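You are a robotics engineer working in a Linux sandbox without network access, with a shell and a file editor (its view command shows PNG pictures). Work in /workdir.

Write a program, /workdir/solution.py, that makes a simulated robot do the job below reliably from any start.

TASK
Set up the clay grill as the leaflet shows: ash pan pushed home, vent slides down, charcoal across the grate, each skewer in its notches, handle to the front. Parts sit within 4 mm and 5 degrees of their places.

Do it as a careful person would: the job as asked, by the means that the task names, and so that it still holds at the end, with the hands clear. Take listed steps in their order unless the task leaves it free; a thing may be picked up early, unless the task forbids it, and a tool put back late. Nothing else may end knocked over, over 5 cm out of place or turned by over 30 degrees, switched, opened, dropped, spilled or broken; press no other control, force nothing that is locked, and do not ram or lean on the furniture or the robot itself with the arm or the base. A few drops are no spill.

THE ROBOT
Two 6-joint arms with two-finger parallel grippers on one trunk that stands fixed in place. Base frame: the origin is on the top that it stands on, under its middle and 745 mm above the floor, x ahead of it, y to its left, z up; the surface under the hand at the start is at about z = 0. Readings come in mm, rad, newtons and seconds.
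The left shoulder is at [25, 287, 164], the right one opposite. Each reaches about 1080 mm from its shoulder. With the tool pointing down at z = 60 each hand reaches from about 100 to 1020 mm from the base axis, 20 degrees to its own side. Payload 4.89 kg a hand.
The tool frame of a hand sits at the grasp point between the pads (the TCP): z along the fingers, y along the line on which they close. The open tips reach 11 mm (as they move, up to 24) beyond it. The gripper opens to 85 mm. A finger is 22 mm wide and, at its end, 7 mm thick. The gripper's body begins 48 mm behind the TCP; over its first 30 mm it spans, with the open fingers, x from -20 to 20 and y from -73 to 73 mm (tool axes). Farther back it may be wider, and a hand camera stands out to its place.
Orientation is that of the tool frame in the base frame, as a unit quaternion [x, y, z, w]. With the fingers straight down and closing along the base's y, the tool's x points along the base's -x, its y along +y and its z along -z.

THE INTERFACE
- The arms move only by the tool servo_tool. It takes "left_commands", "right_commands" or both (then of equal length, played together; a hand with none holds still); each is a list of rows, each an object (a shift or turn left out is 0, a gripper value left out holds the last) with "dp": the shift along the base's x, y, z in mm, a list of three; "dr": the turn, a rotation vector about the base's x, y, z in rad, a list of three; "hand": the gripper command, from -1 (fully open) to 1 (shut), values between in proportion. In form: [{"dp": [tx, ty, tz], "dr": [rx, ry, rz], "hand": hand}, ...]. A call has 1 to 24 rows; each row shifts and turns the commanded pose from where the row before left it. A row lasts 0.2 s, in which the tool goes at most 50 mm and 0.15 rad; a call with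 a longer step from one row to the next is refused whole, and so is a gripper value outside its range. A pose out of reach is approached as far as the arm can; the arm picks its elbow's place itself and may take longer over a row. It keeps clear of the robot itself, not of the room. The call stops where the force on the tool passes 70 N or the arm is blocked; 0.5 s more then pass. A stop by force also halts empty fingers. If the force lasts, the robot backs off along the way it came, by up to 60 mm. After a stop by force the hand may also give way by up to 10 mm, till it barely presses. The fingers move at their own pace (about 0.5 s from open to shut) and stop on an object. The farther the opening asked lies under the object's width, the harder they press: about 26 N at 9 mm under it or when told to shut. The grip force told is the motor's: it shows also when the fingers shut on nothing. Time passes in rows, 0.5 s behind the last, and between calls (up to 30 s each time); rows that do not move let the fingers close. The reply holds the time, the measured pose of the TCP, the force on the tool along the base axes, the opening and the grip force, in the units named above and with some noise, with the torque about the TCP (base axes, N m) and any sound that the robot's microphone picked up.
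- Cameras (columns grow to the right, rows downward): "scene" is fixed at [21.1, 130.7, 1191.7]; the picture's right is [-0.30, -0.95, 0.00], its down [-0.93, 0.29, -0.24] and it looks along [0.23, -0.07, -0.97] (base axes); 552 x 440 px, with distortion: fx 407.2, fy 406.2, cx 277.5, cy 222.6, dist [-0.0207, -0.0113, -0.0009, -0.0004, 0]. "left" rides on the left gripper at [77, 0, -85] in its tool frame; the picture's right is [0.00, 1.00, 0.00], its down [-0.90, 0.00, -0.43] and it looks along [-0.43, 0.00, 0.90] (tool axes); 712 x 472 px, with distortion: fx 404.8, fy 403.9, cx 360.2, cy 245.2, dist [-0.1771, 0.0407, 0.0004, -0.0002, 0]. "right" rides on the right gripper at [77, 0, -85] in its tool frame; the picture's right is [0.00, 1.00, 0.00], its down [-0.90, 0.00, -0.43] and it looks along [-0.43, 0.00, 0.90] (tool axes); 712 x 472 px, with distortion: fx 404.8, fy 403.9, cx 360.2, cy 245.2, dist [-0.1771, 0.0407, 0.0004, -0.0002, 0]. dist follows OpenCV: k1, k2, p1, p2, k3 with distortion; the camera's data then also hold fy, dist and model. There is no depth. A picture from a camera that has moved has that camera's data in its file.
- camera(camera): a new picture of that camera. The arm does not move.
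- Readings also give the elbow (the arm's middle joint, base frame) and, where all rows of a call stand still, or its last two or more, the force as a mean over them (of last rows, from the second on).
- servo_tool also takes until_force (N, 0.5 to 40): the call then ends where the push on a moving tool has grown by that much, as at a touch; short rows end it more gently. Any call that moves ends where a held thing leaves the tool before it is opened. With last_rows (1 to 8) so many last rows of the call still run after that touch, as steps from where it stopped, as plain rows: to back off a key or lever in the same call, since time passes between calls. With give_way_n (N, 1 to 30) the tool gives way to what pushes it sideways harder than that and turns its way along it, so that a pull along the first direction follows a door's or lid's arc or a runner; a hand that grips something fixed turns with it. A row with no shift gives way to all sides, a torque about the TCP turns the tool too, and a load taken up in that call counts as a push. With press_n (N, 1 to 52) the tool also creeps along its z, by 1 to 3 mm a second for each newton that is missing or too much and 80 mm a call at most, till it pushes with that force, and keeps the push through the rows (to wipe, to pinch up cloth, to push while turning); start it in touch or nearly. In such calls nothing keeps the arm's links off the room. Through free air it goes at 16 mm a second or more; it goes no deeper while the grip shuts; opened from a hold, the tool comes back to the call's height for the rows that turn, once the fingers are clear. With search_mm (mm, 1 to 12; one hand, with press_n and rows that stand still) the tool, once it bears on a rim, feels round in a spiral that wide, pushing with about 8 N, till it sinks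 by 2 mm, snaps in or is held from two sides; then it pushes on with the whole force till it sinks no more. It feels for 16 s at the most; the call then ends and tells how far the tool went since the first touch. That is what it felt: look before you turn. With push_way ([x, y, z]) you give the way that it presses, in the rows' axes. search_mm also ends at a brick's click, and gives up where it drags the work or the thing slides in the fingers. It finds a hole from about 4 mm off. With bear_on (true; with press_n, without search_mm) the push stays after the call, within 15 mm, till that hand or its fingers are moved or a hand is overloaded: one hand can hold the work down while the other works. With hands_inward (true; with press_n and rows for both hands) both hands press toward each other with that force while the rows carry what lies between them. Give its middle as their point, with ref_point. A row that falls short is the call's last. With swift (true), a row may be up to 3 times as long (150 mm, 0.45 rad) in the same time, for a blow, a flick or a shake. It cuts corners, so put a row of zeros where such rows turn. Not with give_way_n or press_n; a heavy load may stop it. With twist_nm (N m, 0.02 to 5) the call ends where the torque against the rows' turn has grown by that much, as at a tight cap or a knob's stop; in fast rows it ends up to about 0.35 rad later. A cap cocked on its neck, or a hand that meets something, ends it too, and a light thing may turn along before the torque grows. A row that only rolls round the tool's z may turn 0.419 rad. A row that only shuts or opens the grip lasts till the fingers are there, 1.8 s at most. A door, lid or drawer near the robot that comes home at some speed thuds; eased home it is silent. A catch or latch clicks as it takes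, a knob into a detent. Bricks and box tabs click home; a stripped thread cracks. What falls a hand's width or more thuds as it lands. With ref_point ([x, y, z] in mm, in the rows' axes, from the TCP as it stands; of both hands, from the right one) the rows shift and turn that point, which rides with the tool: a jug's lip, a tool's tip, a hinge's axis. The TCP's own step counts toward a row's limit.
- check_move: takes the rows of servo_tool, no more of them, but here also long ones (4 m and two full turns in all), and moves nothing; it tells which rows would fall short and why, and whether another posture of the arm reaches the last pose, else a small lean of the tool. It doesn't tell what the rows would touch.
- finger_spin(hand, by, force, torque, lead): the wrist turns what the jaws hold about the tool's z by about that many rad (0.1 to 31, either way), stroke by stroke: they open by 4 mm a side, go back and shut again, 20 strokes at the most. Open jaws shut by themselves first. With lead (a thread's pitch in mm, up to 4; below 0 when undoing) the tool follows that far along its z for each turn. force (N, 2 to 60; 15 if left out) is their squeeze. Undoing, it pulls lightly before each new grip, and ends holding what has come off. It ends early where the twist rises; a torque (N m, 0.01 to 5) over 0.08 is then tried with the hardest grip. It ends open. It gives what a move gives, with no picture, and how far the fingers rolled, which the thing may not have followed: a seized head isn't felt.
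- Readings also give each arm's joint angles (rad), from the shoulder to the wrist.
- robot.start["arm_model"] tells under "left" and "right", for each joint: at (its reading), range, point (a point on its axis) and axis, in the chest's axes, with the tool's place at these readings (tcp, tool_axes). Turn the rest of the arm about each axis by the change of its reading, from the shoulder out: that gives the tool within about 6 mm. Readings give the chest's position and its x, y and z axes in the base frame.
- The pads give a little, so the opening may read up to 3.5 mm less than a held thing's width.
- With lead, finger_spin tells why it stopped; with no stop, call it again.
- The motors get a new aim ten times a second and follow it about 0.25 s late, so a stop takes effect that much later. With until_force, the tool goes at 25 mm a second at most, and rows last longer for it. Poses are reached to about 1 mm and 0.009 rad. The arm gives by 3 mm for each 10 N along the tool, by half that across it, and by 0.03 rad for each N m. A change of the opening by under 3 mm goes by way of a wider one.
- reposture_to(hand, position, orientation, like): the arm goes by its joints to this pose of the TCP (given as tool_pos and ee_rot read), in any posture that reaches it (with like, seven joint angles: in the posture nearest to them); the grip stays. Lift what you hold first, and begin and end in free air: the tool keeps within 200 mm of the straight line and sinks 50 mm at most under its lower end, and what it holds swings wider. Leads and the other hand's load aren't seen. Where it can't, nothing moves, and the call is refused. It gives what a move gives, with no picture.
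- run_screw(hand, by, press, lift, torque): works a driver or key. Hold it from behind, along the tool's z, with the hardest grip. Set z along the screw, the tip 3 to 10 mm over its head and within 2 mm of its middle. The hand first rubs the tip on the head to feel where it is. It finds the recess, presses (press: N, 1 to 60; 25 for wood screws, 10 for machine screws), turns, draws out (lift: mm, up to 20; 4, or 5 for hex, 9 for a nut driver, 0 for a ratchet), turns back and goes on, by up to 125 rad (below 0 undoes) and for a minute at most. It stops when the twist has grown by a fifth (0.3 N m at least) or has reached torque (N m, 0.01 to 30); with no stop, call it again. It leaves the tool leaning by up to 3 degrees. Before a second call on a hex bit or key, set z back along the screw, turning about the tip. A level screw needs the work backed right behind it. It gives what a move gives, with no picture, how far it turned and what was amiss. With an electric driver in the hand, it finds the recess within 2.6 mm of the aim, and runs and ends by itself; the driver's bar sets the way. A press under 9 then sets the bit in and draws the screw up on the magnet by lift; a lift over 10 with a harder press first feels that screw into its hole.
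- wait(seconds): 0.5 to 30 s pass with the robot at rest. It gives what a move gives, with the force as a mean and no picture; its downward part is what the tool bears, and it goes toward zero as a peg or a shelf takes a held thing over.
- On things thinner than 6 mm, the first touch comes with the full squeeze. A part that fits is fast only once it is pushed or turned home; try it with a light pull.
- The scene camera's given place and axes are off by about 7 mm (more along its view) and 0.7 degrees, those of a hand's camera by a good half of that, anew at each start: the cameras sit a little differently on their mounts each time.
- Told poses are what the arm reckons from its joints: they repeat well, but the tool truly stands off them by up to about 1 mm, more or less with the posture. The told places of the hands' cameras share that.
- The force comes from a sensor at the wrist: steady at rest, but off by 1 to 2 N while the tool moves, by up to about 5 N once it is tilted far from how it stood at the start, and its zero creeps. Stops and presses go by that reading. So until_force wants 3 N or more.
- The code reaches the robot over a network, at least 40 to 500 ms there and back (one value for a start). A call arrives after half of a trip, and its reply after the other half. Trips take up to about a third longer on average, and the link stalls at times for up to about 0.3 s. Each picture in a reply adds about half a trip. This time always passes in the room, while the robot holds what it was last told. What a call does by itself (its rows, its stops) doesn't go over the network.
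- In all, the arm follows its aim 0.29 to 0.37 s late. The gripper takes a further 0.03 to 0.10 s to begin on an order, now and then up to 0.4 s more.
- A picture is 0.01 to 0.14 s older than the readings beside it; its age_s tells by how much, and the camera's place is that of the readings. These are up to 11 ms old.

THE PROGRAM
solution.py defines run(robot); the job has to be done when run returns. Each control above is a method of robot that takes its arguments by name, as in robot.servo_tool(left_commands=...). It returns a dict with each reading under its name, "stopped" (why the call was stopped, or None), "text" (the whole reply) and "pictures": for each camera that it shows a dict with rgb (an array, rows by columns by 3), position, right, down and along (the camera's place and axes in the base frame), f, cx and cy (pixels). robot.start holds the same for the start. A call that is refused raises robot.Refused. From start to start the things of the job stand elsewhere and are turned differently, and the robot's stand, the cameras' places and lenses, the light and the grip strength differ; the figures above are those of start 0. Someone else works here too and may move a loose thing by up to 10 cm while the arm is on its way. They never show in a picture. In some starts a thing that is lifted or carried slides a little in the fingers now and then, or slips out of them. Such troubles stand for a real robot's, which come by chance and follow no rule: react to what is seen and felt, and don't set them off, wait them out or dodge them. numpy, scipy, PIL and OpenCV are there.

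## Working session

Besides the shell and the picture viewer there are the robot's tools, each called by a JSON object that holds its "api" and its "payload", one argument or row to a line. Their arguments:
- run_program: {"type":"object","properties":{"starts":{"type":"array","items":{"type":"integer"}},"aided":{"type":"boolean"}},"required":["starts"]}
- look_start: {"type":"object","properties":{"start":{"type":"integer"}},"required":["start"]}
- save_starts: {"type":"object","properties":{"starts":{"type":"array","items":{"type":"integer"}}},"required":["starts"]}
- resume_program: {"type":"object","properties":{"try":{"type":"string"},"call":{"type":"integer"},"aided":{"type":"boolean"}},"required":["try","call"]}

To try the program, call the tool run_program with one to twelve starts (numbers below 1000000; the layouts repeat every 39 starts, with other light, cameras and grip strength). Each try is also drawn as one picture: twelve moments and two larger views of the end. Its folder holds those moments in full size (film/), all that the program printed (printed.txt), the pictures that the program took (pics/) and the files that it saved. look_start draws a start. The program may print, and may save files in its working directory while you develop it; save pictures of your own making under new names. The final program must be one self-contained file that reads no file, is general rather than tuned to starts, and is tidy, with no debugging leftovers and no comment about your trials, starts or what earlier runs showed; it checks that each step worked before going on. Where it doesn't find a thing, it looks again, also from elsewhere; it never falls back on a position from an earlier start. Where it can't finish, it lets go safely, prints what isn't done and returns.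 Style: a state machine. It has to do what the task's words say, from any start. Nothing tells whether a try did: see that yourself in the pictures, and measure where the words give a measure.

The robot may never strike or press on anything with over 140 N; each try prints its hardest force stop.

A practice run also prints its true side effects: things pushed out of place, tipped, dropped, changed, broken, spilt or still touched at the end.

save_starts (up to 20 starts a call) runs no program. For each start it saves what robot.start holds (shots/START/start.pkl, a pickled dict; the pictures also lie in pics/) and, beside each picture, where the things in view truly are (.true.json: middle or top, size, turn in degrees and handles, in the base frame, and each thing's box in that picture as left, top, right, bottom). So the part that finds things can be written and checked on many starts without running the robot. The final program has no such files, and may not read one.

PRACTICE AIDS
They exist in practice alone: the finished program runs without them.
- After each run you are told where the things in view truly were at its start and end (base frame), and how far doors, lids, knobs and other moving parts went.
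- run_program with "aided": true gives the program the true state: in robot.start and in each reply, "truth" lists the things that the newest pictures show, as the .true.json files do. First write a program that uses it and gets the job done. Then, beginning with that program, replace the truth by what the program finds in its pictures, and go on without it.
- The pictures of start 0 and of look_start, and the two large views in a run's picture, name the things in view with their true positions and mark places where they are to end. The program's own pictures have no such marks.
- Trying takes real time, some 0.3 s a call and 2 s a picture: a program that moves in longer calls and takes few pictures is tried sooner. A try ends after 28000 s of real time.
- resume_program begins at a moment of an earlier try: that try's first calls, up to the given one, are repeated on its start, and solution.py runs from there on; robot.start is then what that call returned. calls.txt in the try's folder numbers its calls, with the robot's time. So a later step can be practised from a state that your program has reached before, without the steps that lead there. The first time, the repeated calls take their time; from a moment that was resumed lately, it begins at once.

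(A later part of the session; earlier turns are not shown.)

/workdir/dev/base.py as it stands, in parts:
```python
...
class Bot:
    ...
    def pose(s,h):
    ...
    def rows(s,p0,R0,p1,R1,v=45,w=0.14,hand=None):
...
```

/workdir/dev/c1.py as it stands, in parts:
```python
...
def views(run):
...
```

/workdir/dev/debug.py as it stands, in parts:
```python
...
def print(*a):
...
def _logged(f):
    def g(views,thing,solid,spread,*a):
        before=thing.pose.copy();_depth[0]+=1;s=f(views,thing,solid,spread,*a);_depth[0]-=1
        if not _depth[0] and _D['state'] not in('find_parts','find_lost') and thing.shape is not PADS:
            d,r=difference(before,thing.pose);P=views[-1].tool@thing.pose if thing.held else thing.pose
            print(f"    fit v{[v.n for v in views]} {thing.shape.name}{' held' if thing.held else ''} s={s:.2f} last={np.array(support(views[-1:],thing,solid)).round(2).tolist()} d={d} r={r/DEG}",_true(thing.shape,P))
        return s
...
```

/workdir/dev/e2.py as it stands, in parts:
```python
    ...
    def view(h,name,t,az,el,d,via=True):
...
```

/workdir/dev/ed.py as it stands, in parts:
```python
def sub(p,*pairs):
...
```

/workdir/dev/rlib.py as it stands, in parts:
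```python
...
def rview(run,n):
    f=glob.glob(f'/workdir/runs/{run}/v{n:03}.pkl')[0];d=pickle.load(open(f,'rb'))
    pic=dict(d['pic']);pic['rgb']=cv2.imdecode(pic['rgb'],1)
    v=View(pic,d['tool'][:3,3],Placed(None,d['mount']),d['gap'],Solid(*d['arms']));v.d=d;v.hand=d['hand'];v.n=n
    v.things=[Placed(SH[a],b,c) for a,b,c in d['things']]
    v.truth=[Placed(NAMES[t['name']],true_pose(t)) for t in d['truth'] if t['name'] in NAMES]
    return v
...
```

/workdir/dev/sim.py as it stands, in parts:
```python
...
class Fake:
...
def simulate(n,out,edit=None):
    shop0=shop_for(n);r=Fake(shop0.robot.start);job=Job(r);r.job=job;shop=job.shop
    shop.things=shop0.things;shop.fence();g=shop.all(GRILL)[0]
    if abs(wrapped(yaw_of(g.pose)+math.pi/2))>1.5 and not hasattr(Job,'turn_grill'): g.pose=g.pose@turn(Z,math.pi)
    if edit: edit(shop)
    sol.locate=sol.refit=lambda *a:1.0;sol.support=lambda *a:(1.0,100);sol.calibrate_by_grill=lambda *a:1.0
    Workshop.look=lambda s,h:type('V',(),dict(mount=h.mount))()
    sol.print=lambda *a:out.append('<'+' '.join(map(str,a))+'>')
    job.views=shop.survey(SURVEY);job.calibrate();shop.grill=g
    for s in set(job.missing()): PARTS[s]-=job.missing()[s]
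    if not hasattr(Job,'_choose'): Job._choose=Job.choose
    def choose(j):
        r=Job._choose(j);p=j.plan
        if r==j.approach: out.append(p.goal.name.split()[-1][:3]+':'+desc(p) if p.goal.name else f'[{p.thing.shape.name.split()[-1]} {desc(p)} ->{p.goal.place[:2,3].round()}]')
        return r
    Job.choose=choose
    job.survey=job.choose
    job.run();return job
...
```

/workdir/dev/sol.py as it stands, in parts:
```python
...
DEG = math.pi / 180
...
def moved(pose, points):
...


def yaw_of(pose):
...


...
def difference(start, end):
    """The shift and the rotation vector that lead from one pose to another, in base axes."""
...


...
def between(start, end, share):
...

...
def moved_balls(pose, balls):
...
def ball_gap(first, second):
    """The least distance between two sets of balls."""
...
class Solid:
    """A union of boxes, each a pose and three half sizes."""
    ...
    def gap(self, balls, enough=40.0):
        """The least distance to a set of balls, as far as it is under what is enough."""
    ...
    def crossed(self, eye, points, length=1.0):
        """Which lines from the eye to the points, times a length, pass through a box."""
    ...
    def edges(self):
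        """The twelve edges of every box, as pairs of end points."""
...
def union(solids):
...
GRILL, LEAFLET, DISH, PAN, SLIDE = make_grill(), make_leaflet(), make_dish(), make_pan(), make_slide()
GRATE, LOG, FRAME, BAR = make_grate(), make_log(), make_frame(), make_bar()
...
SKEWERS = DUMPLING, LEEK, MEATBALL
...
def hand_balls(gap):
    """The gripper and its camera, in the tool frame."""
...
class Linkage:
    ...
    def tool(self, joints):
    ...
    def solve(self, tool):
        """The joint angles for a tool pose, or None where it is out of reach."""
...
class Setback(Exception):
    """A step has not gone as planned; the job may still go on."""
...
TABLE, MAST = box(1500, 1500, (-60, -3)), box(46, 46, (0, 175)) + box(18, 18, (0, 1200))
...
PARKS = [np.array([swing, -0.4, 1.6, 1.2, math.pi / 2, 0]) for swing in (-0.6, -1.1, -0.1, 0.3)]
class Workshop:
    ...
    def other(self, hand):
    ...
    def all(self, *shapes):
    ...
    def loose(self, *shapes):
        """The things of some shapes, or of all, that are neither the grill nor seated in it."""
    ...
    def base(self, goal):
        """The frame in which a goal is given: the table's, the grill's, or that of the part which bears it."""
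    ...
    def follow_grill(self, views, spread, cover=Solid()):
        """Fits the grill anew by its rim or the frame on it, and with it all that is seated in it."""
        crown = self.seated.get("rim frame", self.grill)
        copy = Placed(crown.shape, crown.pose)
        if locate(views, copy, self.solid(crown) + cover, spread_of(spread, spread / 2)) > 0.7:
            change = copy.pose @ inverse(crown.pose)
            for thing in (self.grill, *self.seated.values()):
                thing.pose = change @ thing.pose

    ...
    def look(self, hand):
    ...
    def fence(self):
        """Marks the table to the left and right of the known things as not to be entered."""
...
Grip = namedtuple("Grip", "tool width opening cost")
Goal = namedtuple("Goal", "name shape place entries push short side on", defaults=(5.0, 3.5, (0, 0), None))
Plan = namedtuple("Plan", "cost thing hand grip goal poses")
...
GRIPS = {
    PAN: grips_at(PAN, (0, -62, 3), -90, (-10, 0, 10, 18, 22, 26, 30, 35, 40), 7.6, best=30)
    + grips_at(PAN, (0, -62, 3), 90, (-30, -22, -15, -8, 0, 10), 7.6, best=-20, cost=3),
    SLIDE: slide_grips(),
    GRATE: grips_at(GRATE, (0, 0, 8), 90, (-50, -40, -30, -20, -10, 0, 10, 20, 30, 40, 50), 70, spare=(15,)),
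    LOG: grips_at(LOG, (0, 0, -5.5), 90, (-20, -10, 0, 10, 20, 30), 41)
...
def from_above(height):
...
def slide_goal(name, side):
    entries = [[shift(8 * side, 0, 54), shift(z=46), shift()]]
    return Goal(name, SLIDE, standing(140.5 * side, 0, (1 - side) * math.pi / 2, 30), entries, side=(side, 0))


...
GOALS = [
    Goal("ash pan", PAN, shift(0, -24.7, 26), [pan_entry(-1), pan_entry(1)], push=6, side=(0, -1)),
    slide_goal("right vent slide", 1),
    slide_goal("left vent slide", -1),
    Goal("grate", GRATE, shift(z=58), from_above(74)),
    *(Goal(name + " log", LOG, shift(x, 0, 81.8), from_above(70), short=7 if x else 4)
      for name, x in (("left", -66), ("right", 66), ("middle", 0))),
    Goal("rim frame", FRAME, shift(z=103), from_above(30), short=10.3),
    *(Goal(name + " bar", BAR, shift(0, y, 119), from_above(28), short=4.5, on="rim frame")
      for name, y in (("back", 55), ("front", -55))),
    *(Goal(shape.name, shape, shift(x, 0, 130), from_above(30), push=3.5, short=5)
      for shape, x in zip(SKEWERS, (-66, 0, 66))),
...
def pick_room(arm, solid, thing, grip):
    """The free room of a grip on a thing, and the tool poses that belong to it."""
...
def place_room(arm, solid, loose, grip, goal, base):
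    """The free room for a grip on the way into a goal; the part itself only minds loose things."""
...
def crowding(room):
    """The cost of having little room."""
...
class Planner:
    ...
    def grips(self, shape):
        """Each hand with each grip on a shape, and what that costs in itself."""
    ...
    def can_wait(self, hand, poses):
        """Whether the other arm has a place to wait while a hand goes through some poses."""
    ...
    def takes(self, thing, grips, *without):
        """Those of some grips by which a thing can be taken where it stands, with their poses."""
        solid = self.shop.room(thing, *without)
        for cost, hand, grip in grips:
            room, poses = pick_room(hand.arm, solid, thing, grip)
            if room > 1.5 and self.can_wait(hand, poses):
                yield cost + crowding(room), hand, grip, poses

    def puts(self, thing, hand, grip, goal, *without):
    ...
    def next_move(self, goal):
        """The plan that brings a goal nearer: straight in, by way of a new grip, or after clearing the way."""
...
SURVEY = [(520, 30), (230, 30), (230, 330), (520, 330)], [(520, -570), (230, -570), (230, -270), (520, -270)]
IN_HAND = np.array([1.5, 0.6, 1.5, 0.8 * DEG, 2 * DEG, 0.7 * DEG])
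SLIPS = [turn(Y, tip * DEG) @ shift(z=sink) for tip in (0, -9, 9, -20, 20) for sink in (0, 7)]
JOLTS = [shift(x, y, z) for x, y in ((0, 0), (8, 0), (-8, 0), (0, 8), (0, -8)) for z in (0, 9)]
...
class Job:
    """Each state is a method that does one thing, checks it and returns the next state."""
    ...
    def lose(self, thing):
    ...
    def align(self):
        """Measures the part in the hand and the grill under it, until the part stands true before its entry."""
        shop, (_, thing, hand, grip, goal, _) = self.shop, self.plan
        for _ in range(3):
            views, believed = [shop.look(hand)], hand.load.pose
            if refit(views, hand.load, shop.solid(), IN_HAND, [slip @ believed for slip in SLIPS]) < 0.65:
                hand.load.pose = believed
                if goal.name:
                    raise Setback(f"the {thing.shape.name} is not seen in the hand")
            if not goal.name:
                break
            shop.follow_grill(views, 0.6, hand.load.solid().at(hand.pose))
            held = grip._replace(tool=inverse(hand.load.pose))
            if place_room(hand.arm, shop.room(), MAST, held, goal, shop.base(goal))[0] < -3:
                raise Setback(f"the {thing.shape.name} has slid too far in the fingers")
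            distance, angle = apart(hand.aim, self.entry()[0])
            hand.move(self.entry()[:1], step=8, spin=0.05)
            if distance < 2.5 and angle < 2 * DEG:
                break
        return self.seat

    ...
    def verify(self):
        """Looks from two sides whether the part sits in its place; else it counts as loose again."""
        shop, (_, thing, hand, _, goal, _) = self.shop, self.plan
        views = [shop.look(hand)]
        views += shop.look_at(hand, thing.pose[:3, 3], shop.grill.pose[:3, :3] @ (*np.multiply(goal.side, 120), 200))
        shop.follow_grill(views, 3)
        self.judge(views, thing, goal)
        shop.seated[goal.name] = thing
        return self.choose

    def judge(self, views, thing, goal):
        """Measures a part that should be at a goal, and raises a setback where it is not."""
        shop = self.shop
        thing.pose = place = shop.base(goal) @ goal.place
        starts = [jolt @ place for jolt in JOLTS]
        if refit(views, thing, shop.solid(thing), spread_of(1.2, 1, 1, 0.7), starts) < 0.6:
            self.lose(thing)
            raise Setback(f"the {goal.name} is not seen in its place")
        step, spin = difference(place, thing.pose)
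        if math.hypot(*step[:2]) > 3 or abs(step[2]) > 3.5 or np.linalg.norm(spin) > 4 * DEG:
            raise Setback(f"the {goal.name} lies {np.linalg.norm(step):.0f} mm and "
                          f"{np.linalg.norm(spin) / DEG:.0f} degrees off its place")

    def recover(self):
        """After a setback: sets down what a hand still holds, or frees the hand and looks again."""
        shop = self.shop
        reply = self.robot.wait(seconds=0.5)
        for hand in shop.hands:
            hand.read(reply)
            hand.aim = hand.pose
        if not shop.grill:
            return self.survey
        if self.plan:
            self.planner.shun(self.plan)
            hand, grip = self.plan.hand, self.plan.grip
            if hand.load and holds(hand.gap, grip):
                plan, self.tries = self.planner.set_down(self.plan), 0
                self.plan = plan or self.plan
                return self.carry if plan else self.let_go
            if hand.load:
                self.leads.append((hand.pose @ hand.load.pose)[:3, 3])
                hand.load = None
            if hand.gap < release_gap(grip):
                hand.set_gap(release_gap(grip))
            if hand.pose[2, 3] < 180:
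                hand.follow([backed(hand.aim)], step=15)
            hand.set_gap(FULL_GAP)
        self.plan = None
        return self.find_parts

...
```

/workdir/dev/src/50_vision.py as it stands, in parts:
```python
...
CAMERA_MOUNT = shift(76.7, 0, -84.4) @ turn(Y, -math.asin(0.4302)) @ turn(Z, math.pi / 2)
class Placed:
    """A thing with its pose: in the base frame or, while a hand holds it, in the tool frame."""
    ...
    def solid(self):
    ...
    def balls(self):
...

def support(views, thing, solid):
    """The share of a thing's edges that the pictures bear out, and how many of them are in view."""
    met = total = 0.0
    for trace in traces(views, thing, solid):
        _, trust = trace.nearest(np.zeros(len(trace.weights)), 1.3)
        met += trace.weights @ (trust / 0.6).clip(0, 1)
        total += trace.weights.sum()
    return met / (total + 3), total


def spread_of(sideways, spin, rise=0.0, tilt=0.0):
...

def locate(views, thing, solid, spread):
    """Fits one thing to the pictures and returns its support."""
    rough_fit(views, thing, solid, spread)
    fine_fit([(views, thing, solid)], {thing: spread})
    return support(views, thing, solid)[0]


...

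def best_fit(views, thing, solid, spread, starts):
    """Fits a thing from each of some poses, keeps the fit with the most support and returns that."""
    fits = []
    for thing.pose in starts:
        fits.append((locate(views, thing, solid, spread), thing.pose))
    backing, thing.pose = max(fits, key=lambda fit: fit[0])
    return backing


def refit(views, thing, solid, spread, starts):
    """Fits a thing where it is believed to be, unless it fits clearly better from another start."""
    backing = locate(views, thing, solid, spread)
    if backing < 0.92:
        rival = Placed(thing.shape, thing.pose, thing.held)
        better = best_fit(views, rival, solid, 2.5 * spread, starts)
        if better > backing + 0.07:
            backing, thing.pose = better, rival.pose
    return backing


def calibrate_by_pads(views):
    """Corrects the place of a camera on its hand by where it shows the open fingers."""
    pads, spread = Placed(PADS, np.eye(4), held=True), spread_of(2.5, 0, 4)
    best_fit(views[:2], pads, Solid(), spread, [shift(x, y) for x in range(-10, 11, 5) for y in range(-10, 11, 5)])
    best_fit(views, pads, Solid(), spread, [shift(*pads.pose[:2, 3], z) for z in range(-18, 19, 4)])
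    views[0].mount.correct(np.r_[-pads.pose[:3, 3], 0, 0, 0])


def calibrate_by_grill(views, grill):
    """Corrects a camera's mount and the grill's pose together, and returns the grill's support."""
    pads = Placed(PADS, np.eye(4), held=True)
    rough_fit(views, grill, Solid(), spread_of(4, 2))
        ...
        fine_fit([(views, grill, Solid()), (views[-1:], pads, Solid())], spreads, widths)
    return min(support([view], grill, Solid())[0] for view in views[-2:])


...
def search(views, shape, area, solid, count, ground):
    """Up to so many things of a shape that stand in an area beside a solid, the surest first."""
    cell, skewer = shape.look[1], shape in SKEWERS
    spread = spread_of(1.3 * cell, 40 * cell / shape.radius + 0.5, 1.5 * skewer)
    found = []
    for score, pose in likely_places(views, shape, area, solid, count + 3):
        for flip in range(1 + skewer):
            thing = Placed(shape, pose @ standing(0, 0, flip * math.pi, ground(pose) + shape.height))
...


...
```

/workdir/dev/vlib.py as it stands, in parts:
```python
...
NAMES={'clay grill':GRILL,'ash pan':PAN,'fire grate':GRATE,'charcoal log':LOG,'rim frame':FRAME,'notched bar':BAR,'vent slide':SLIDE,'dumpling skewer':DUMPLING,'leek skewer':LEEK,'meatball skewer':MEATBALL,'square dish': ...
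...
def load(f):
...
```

```bash
cd /workdir/dev; cat p1.py | head -30; cat > pl.py <<'E'
from sim import *
from rlib import rview,glob
def job_from(run,n=None):
    n=n or len(glob.glob(f'/workdir/runs/{run}/v*.pkl'));v=rview(run,n);k=int(run.split('start')[1])%39
    r=Fake(pickle.load(open(f'/workdir/shots/{k}/start.pkl','rb')));job=Job(r);r.job=job;shop=job.shop
    shop.things=[t for t in v.things if not t.held];shop.grill=shop.all(GRILL)[0];shop.fence()
    for g in GOALS:
        for t in shop.all(g.shape):
            if math.dist(t.pose[:3,3],(shop.grill.pose@g.place)[:3,3])<8: shop.seated[g.name]=t
    return job
def why(arm,solid,tool,gaps,other=None):
    j=arm.solve(tool)
    if j is None: return 'noIK'
    sh,up,fo,wr=arm.balls(j);hand=moved_balls(tool,np.vstack([hand_balls(g) for g in gaps]));bulk=hand[hand[:,3]>5];links=np.r_[up,fo,wr]
    d=dict(h_up=ball_gap(bulk,up)-38,h_sh=ball_gap(bulk,sh)-20,wr=ball_gap(wr,np.r_[sh,up])-36,room=solid.gap(hand),links=solid.gap(links)-10)
    if other is not None: d['other']=ball_gap(np.r_[links,bulk],other)-45
    k=min(d,key=d.get);return f'{k}:{d[k]:.0f}'
if __name__=='__main__':
  for run in sys.argv[1:]:
    job=job_from(run);shop=job.shop;goal=next(g for g in GOALS if g.name not in shop.seated)
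    for t in shop.loose(goal.shape):
        print(run,goal.name,t.pose[:3,3],yaw_of(t.pose)/DEG)
        for hand in shop.hands:
            o=shop.other(hand);rows=Counter()
            for g in GRIPS[t.shape]:
                room,poses=pick_room(hand.arm,shop.room(t),t,g)
                if room>1.5:
                    w=max((min((why(hand.arm,Solid(),p,[85],o.balls(J)) for p in (poses[0],*poses[-2:])),key=lambda s:float(s.split(':')[1])) for J in PARKS),key=lambda s:float(s.split(':')[1]))
                    rows['ok '+w+' wait=%d'%job.planner.can_wait(hand,poses)]+=1
                else: rows['/'.join(why(hand.arm,shop.room(t),p,[g.opening]) for p in(poses[0],poses[-1]))]+=1
            print('  ',hand.name,dict(rows))
    print('  plan',job.planner.next_move(goal) is not None)
E
OMP_NUM_THREADS=1 python3 pl.py 017_start2 017_start35 | cut -c1-1100
```

```text
from vlib import *
class R: pass
def shop_for(n):
    r=R();r.start=pickle.load(open(f'../shots/{n}/start.pkl','rb'))
    import json
    T={}
    for f in glob.glob(f'../shots/{n}/pics/*.true.json'):
        d=json.load(open(f))
        for t in (d if isinstance(d,list) else d['things']):
            if t['name'] in NAMES and not (t['name']=='leaflet' and t['centre'][1]>420): T[(t['name'],tuple(t['centre']))]=t
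    shop=Workshop(r);shop.things=[Placed(NAMES[t['name']],true_pose(t)) for t in T.values()];shop.fence()
    return shop
if __name__=='__main__':
  for n in map(int,sys.argv[1:]):
    shop=shop_for(n);g=shop.all(GRILL)[0];seated=[g]
    for goal in GOALS:
        th=[t for t in shop.all(goal.shape) if t not in seated]
        if not th: continue
        t=th[0];solid=shop.room(t);loose=union(x.solid() for x in shop.things if x not in seated and x is not t)
        t0=time.time();out=[]
        for h in shop.hands:
            A=[(pick_room(h.arm,solid,t,gr)[0],max(place_room(h.arm,solid,loose,gr,goal._replace(place=goal.place@sp),g.pose)[0] for sp in t.shape.turns),gr.final) for gr in GRIPS[t.shape]]
            A=np.array(A);F=A[A[:,2]>0]
            out.append(f'{h.name[0]} pick {(A[:,0]>1.5).sum():2}/{(F[:,0]>1.5).sum():2} {A[:,0].max():5.1f} place {(F[:,1]>0).sum():2} {F[:,1].max():5.1f} both {((F[:,0]>1.5)&(F[:,1]>0)).sum():2}')
        print(n,goal.name.ljust(17),len(GRIPS[t.shape]),' | '.join(out),round(time.time()-t0,1))
        t.pose=g.pose@goal.place;seated.append(t)
017_start2 middle log [ 242.51 -413.32   17.8 ] 150.80230693120504
   left {'ok other:23 wait=1': 4, 'noIK/noIK': 18, 'links:-12/links:-3': 4, 'links:-35/links:-37': 4, 'links:-27/links:-27': 8, 'ok other:28 wait=1': 6, 'links:-11/links:30': 4, 'links:-5/links:7': 4, 'links:-38/noIK': 4, 'ok links:30 wait=1': 2, 'links:-57/links:-39': 2, 'links:-29/links:6': 2, 'links:-15/links:28': 2}
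   right {'wr:-6/links:30': 4, 'noIK/h_up:-84': 2, 'noIK/h_up:-82': 2, 'noIK/h_up:14': 4, 'noIK/h_up:-72': 2, 'noIK/h_up:-70': 2, 'noIK/h_up:-30': 4, 'noIK/h_up:-29': 2, 'noIK/h_up:-85': 2, 'ok wr:24 wait=1': 2, 'ok links:30 wait=1': 6, 'noIK/noIK': 8, 'ok wr:20 wait=1': 4, 'noIK/h_up:-86': 4, 'noIK/links:30': 4, 'noIK/h_sh:-82': 2, 'noIK/h_sh:-81': 2, 'noIK/h_up:-31': 2, 'noIK/h_up:-78': 2, 'ok h_up:25 wait=1': 2, 'ok h_up:-10 wait=0': 2}
  plan False
017_start35 middle log [ 265.37 -438.83   17.8 ] 146.278506934528
   left {'ok links:30 wait=1': 14, 'noIK/noIK': 28, 'links:-4/links:-3': 4, 'links:-14/links:-16': 8, 'links:-0/links:30': 4, 'links:-69/links:-54': 2, 'links:-42/links:-8': 2, 'links:-17/links:14': 2}
   right {'ok wr:12 wait=1': 4, 'noIK/h_up:-63': 2, 'noIK/h_up:-62': 6, 'noIK/links:30': 4, 'noIK/links:-38': 4, 'noIK/h_up:1': 4, 'noIK/h_up:-65': 2, 'ok links:30 wait=1': 14, 'noIK/h_sh:-44': 2, 'wr:-6/links:30': 4, 'noIK/h_up:-52': 2, 'noIK/h_up:-51': 2, 'noIK/h_up:-0': 2, 'noIK/h_up:0': 2, 'noIK/h_sh:-48': 2, 'noIK/noIK': 6, 'ok h_up:16 wait=1': 2}
  plan False
```

```bash
cd /workdir/dev; OMP_NUM_THREADS=1 python3 - <<'E'
from pl import *
for run in('017_start2','017_start35'):
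    job=job_from(run);shop=job.shop;P=job.planner;goal=GOALS[6];t=shop.loose(LOG)[0]
    takes=list(P.takes(t,P.grips(LOG)));print(len(takes),[ (l.pose[:3,3]-(shop.grill.pose@g.place)[:3,3]).round(1) for g,l in ((g,shop.seated[g.name]) for g in GOALS[3:6])])
    print(sorted({round(place_room(h.arm,shop.room(t),MAST,g,goal,shop.base(goal))[0],1) for _,h,g in P.grips(LOG)})[-8:])
E
```

```text
26 [array([0.5, 1.5, 0. ]), array([-0.1, -0.7,  0.2]), array([ 0. ,  0. , -0.5])]
[-12.0, -11.6, -10.2, -9.4, -4.0, -3.9, -0.5, -0.4]
34 [array([0.4, 1.4, 0.7]), array([-0.2, -2.2,  0.1]), array([-0. , -0. ,  0.1])]
[-11.3, -9.5, -9.4, -4.3, -4.2, -4.1, -4.0, -0.5]
```

```bash
cd /workdir/dev; cat > /tmp/p.py <<'E'
import sys,re;sys.path.insert(0,'/workdir/dev')
from ed import *
V='/workdir/dev/src/50_vision.py'
sub(V,('''def support(views, thing, solid):
    """The share of a thing's edges that the pictures bear out, and how many of them are in view."""
''','''class Support(namedtuple("Support", "share seen")):
    """The share of a thing's edge marks that the pictures bear out, and how many of them are in view."""

    def balance(self):
        """The marks that are borne out less those that are not."""
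        return self.seen * (2 * self.share - 1)


def support(views, thing, solid):
'''),('return met / (total + 3), total','return Support(met / (total + 3), total)'),
('    return support(views, thing, solid)[0]\n','    return support(views, thing, solid)\n'),
('min(support([view], grill, Solid())[0] for','min(support([view], grill, Solid()).share for'),
('''    cell, skewer = shape.look[1], shape in SKEWERS
    spread = spread_of(1.3 * cell, 40 * cell / shape.radius + 0.5, 1.5 * skewer)''','''    cell = shape.look[1]
    spread = spread_of(1.3 * cell, 40 * cell / shape.radius + 0.5)'''),
('range(1 + skewer)','range(1 + (shape in SKEWERS))'),
('backing = locate(views, thing, solid, spread)\n            if backing > shape.sure:\n                found.append((score + 2 * backing, thing))',
 'share = locate(views, thing, solid, spread).share\n            if share > shape.sure:\n                found.append((score + 2 * share, thing))'))
between(V,'def best_fit','def calibrate_by_pads','''def best_fit(views, thing, solid, spread, starts):
    """Fits a thing from each of some poses, keeps the best fit and returns its support."""
    fits = []
    for thing.pose in starts:
        fits.append((locate(views, thing, solid, spread), thing.pose))
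    best, thing.pose = max(fits, key=lambda fit: fit[0].balance())
    return best


def refit(views, thing, solid, near, far, starts):
    """Fits a thing near where it is believed to be, unless a wider fit from other starts is clearly better."""
    first = locate(views, thing, solid, near)
    if first.share > 0.92:
        return first
    rival = Placed(thing.shape, thing.pose, thing.held)
    second = best_fit(views, rival, solid, far, starts)
    if second.balance() - first.balance() < 0.14 * max(first.seen, second.seen):
        return first
    thing.pose = rival.pose
    return second


''')
W='/workdir/dev/src/60_workshop.py'
sub(W,('spread_of(spread, spread / 2)) > 0.7','spread_of(spread, spread / 2)).share > 0.7'))
P='/workdir/dev/src/62_plan.py'
sub(P,('"name shape place entries push short side on", defaults=(5.0, 3.5, (0, 0), None))','"name shape place entries seen_from push short on", defaults=(None, 5.0, 3.5, None))'),
('entries, side=(side, 0))','entries, (120 * side, 0, 200))'),
('push=6, side=(0, -1))','(0, -120, 200), push=6)'),
('from_above(74))','from_above(74), (60, 25, 220))'),
('from_above(70), short=7 if x else 4)','from_above(70), (-x or 70, 0, 200), short=7)'),
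('from_above(30), short=10.3)','from_above(30), (70, 90, 220), short=10.3)'),
('from_above(28), short=4.5, on="rim frame")','from_above(28), (0, -2 * y, 200), short=5.5, on="rim frame")'),
('from_above(30), push=3.5, short=5)','from_above(30), (-1.6 * x or 100, 0, 190), push=3.5, short=5)'),
('''                yield cost + crowding(room), hand, grip, poses
''','''                blind = solid.crossed(moved(poses[2], CAMERA_MOUNT[:3, 3]), poses[0][None, :3, 3])[0]
                yield cost + crowding(room) + 3 * blind, hand, grip, poses
'''))
J='/workdir/dev/src/70_job.py'
sub(J,('''IN_HAND = np.array([1.5, 0.6, 1.5, 0.8 * DEG, 2 * DEG, 0.7 * DEG])
''','''HELD_FAST = np.array([0.8, 0.5, 0.2, 0.15 * DEG, 0.25 * DEG, 0.4 * DEG])
HELD_SLID = np.array([3.5, 0.8, 3.5, 1.0 * DEG, 4.5 * DEG, 1.0 * DEG])
'''),
('''        locate(views, thing, solid, spread)
        if support(views[-1:], thing, solid)[0] < 0.55:
''','''        locate(views, thing, solid, spread)
        share, seen = support(views[-1:], thing, solid)
        if seen > 20 and share < 0.55:
'''),
('''            if refit(views, hand.load, shop.solid(), IN_HAND, [slip @ believed for slip in SLIPS]) < 0.65:
''','''            starts = [slip @ believed for slip in SLIPS]
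            if refit(views, hand.load, shop.solid(), HELD_FAST, HELD_SLID, starts).share < 0.6:
'''),
('shop.grill.pose[:3, :3] @ (*np.multiply(goal.side, 120), 200))','shop.grill.pose[:3, :3] @ goal.seen_from)'))
between(J,'        starts = [jolt','    def recover','''        starts = [jolt @ place for jolt in JOLTS]
        near, far = spread_of(1.2, 1, 0.3, 0.2), spread_of(3, 3, 3, 2)
        if refit(views, thing, shop.solid(thing), near, far, starts).share < 0.6:
            self.lose(thing)
            raise Setback(f"the {goal.name} is not seen in its place")
        step, spin = difference(place, thing.pose)
        if math.hypot(*step[:2]) > 3.2 or abs(step[2]) > 3.5 or np.linalg.norm(spin) > 4 * DEG:
            raise Setback(f"the {goal.name} lies {np.linalg.norm(step):.0f} mm and "
                          f"{np.linalg.norm(spin) / DEG:.0f} degrees off its place")

''')
D='/workdir/dev/debug.py'
sub(D,("s={s:.2f} last","s={s.share:.2f} last"))
E
python3 /tmp/p.py; sed -i 's/sol.locate=sol.refit=lambda \*a:1.0;sol.support=lambda \*a:(1.0,100)/sol.locate=sol.refit=sol.support=lambda *a:Support(1.0,100)/' sim.py; cd ..; dev/build.sh dev/debug.py; cd dev; cat > h1.py <<'E'
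"""replay in-hand fits of runs"""
from rlib import *
import sol,json
def terr(v,shape,pose):
    P=np.array(shape.solid.edges()).reshape(-1,3);mid=moved(pose,(P.min(0)+P.max(0))/2)
    T=[t for t in v.d['truth'] if NAMES.get(t['name']) is shape]
    if not T: return None,None
    t=min(T,key=lambda t:np.linalg.norm(mid-t['centre']));return mid-t['centre'],t
for run in sys.argv[1:]:
    prev=None
    for n in range(1,len(glob.glob(f'/workdir/runs/{run}/v*.pkl'))+1):
        d=pickle.load(open(f'/workdir/runs/{run}/v{n:03}.pkl','rb'));first=d['state']=='align' and prev!='align';prev=d['state']
        if not first: continue
        v=rview(run,n);load=[t for t in v.things if t.held][0];solid=union(t.solid() for t in v.things if not t.held and t.shape is not DISH);b=load.pose
        e0,t=terr(v,load.shape,v.tool@b);s=refit([v],load,solid,HELD_FAST,HELD_SLID,[k@b for k in SLIPS]);e1,t=terr(v,load.shape,v.tool@load.pose)
        dd,r=difference(b,load.pose)
        if t: print(run[4:],n,load.shape.name[:8].ljust(8),f'{s.share:.2f}',e0.round(1),e1.round(1),(r/DEG).round(1),'tilt',t['tilt'])
E
OMP_NUM_THREADS=1 python3 h1.py 017_start8 017_start21 017_start37 016_start18 | tr -s ' '
```

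```text
start8 17 ash pan 0.93 [ 0.1 -0.2 0.2] [ 0.5 -0.3 -0. ] [ 0. -0.2 0. ] tilt 0
start8 22 vent sli 0.90 [ 0.2 0.2 -0.2] [ 0.1 -0.1 -0.5] [ 0. -0.1 -0.1] tilt 0
start8 27 vent sli 0.92 [-0.3 0.7 -0.2] [-0.1 0.3 -0. ] [ 0.2 -0.4 0. ] tilt 0
start8 32 grate 0.82 [0.6 0.2 0.6] [ 0.8 -0.3 0.8] [-0.1 0. -0.1] tilt 0
start8 37 log 0.94 [-1.6 0.3 -2. ] [-1.2 0.4 -1.3] [-0.1 0.5 -0.2] tilt 0
start8 42 log 0.95 [ 0.6 0.3 -0.4] [ 0.1 0.3 -0.1] [-0.2 0.6 0.4] tilt 0
start8 47 log 0.91 [-0.9 0.7 -0.9] [-0.7 0.7 -0.5] [0.1 0.7 0.1] tilt 0
start8 52 rim fram 0.96 [-0.3 0.2 -0.4] [-0.3 0.3 0.4] [-0.3 -0.3 0. ] tilt 0
start8 57 notched 0.95 [-0.9 -0.7 0.4] [-0.7 -0.5 0.7] [0.1 0.3 0. ] tilt 0
start8 62 notched 0.95 [ 0.7 -0.2 1.5] [ 0.8 -0.6 1.7] [-0.1 0.7 0. ] tilt 1
start8 69 notched 0.91 [-0.5 -4.3 3.9] [-0.1 -3.9 3.7] [ 0.2 -0.6 0.2] tilt 1
start8 77 dumpling 0.93 [-1.2 0.2 -0. ] [-1. 0.2 0.4] [-0.1 0.3 0.1] tilt 0
start8 82 leek ske 0.91 [-0.5 0.1 0. ] [-1.4 -0.1 -6.1] [ 0.6 -1.3 0.1] tilt 0
start8 88 meatball 0.93 [-0.5 0.2 1.4] [-0.1 0.1 0.8] [ 0. -0.3 0.2] tilt 0
start21 17 ash pan 0.97 [-0.3 -0.6 -0.1] [ 0.7 -1.2 -0.5] [ 0.1 -0.1 0.3] tilt 0
start21 22 vent sli 0.90 [-0.4 -1. 0.4] [-0.6 -0.9 0.5] [-0.1 -0.1 0.1] tilt 1
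start21 27 vent sli 0.93 [0.3 0.6 0.9] [0.5 0.3 1.1] [0. 0.2 0. ] tilt 0
start21 32 grate 0.83 [-0.6 0.6 -0.3] [-0.3 0.2 0.8] [-0.1 -0. 0.2] tilt 0
start21 37 log 0.93 [ 0.7 -0.4 -0.5] [-0.2 -0.2 -0.3] [-0. 0.8 0. ] tilt 0
start21 42 log 0.91 [-0.5 -0.6 -1. ] [-0.2 -0.6 -0.2] [-0. 0.3 0.5] tilt 0
start21 47 log 0.95 [ 0.6 -0.4 -0.4] [ 1. -0.5 0.1] [-0. 0.3 0. ] tilt 0
start21 52 rim fram 0.90 [-0. -1.7 0.9] [-0.3 -0.5 1. ] [ 0.3 -0.2 0.1] tilt 0
start21 57 notched 0.95 [-0.2 -0.8 0.2] [-0.2 -0.3 0.8] [0.1 0.1 0.1] tilt 0
start21 62 notched 0.97 [ 0.5 -1.1 0.3] [ 0.4 -0.1 0.8] [ 0.3 -0.1 -0. ] tilt 0
start21 67 dumpling 0.95 [-1.2 -0.8 2.7] [-0.4 -0.7 1.7] [-0.1 -0.6 0. ] tilt 2
start21 72 leek ske 0.91 [ 0.3 -1.2 1.1] [-2.6 -0.9 -6. ] [ 0.4 -2.3 0.3] tilt 0
start21 78 meatball 0.94 [-1.7 -0.4 4.2] [ 0.3 -0.7 -1.5] [-0.6 0.9 0. ] tilt 0
start37 17 log 0.89 [-1.3 1.6 -0.3] [-0.6 1.9 -0.6] [ 0. -0.2 -0. ] tilt 6
start37 20 ash pan 0.97 [-0.4 -0.1 0.1] [-0. -0.6 0.8] [0.1 0.1 0.2] tilt 0
start37 43 vent sli 0.90 [ 0.2 -1. -1. ] [ 0. -1.3 -0.5] [0.1 0.5 0.1] tilt 0
start37 48 vent sli 0.92 [-0.3 0.8 0.3] [-0. 0.7 0.5] [-0. 0.3 -0.1] tilt 0
start37 53 grate 0.91 [ 1. -0.2 0.7] [ 1. -0.4 1.1] [-0.2 -0.2 0. ] tilt 0
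start37 58 log 0.91 [-0.5 0.3 -0.3] [-1. 0.3 -0.1] [ 0. 0.8 -0.2] tilt 0
start37 63 log 0.85 [0.8 0.2 0.8] [-0.6 0.1 0.5] [ 0. 0.2 -0.2] tilt 0
start37 71 log 0.91 [ 1.5 -0. -0.9] [ 1.5 -0.3 0.1] [-0. 0.7 0.2] tilt 0
start37 76 rim fram 0.90 [-0.3 0.5 3.3] [0.2 0.6 0.6] [-0.1 3.2 -0.1] tilt 3
start37 82 notched 0.97 [-0.6 -0.5 2.1] [-0.5 0.7 2.1] [-0.3 0.4 0. ] tilt 1
start37 91 notched 0.91 [-0.2 -0.3 4.1] [-0.8 2. 4.1] [ 2.2 2.1 -0.1] tilt 2
start37 97 notched 0.94 [-0.2 2.7 4.4] [0. 1.7 4.5] [-0.2 -1. 0. ] tilt 1
start37 106 dumpling 0.89 [-0.4 -0.3 3.2] [-0.7 0. 1.9] [ 0. -0.9 0. ] tilt 17
start18 17 ash pan 0.91 [ 0. -0.2 5.7] [ 0.9 -0.5 0.5] [ 0.1 -4.2 0.1] tilt 4
start18 23 rim fram 0.97 [-0.4 -0.1 0.5] [-0.2 0. 0.3] [-0. 0.1 0.1] tilt 0
start18 28 notched 0.93 [0.2 0.2 1.4] [0.2 0.4 1.6] [ 0.1 0.1 -0.1] tilt 0
start18 34 notched 0.95 [-0.5 -1.3 3. ] [-0.3 -0.5 2. ] [-2.1 0.5 -0.7] tilt 1
start18 40 dumpling 0.94 [-0.4 0.1 1.5] [-1.3 0. 1.4] [0. 0.3 0.1] tilt 0
start18 45 leek ske 0.88 [1.4 0. 0.9] [-0.4 0.3 -5.4] [-0. 0.6 0. ] tilt 0
start18 52 meatball 0.85 [-1.4 0.2 1. ] [ 0.1 -0. -3. ] [-0.3 3.9 0.1] tilt 0
```

```bash
cd /workdir; ls; wc -l dev/src/*.py
```

```text
__pycache__
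dev
pics
runs
shots
solution.py
start0
  191 dev/src/10_geometry.py
  178 dev/src/20_shapes.py
  145 dev/src/30_arm.py
  212 dev/src/40_hand.py
  381 dev/src/50_vision.py
  149 dev/src/60_workshop.py
  295 dev/src/62_plan.py
  337 dev/src/70_job.py
 1888 total
```

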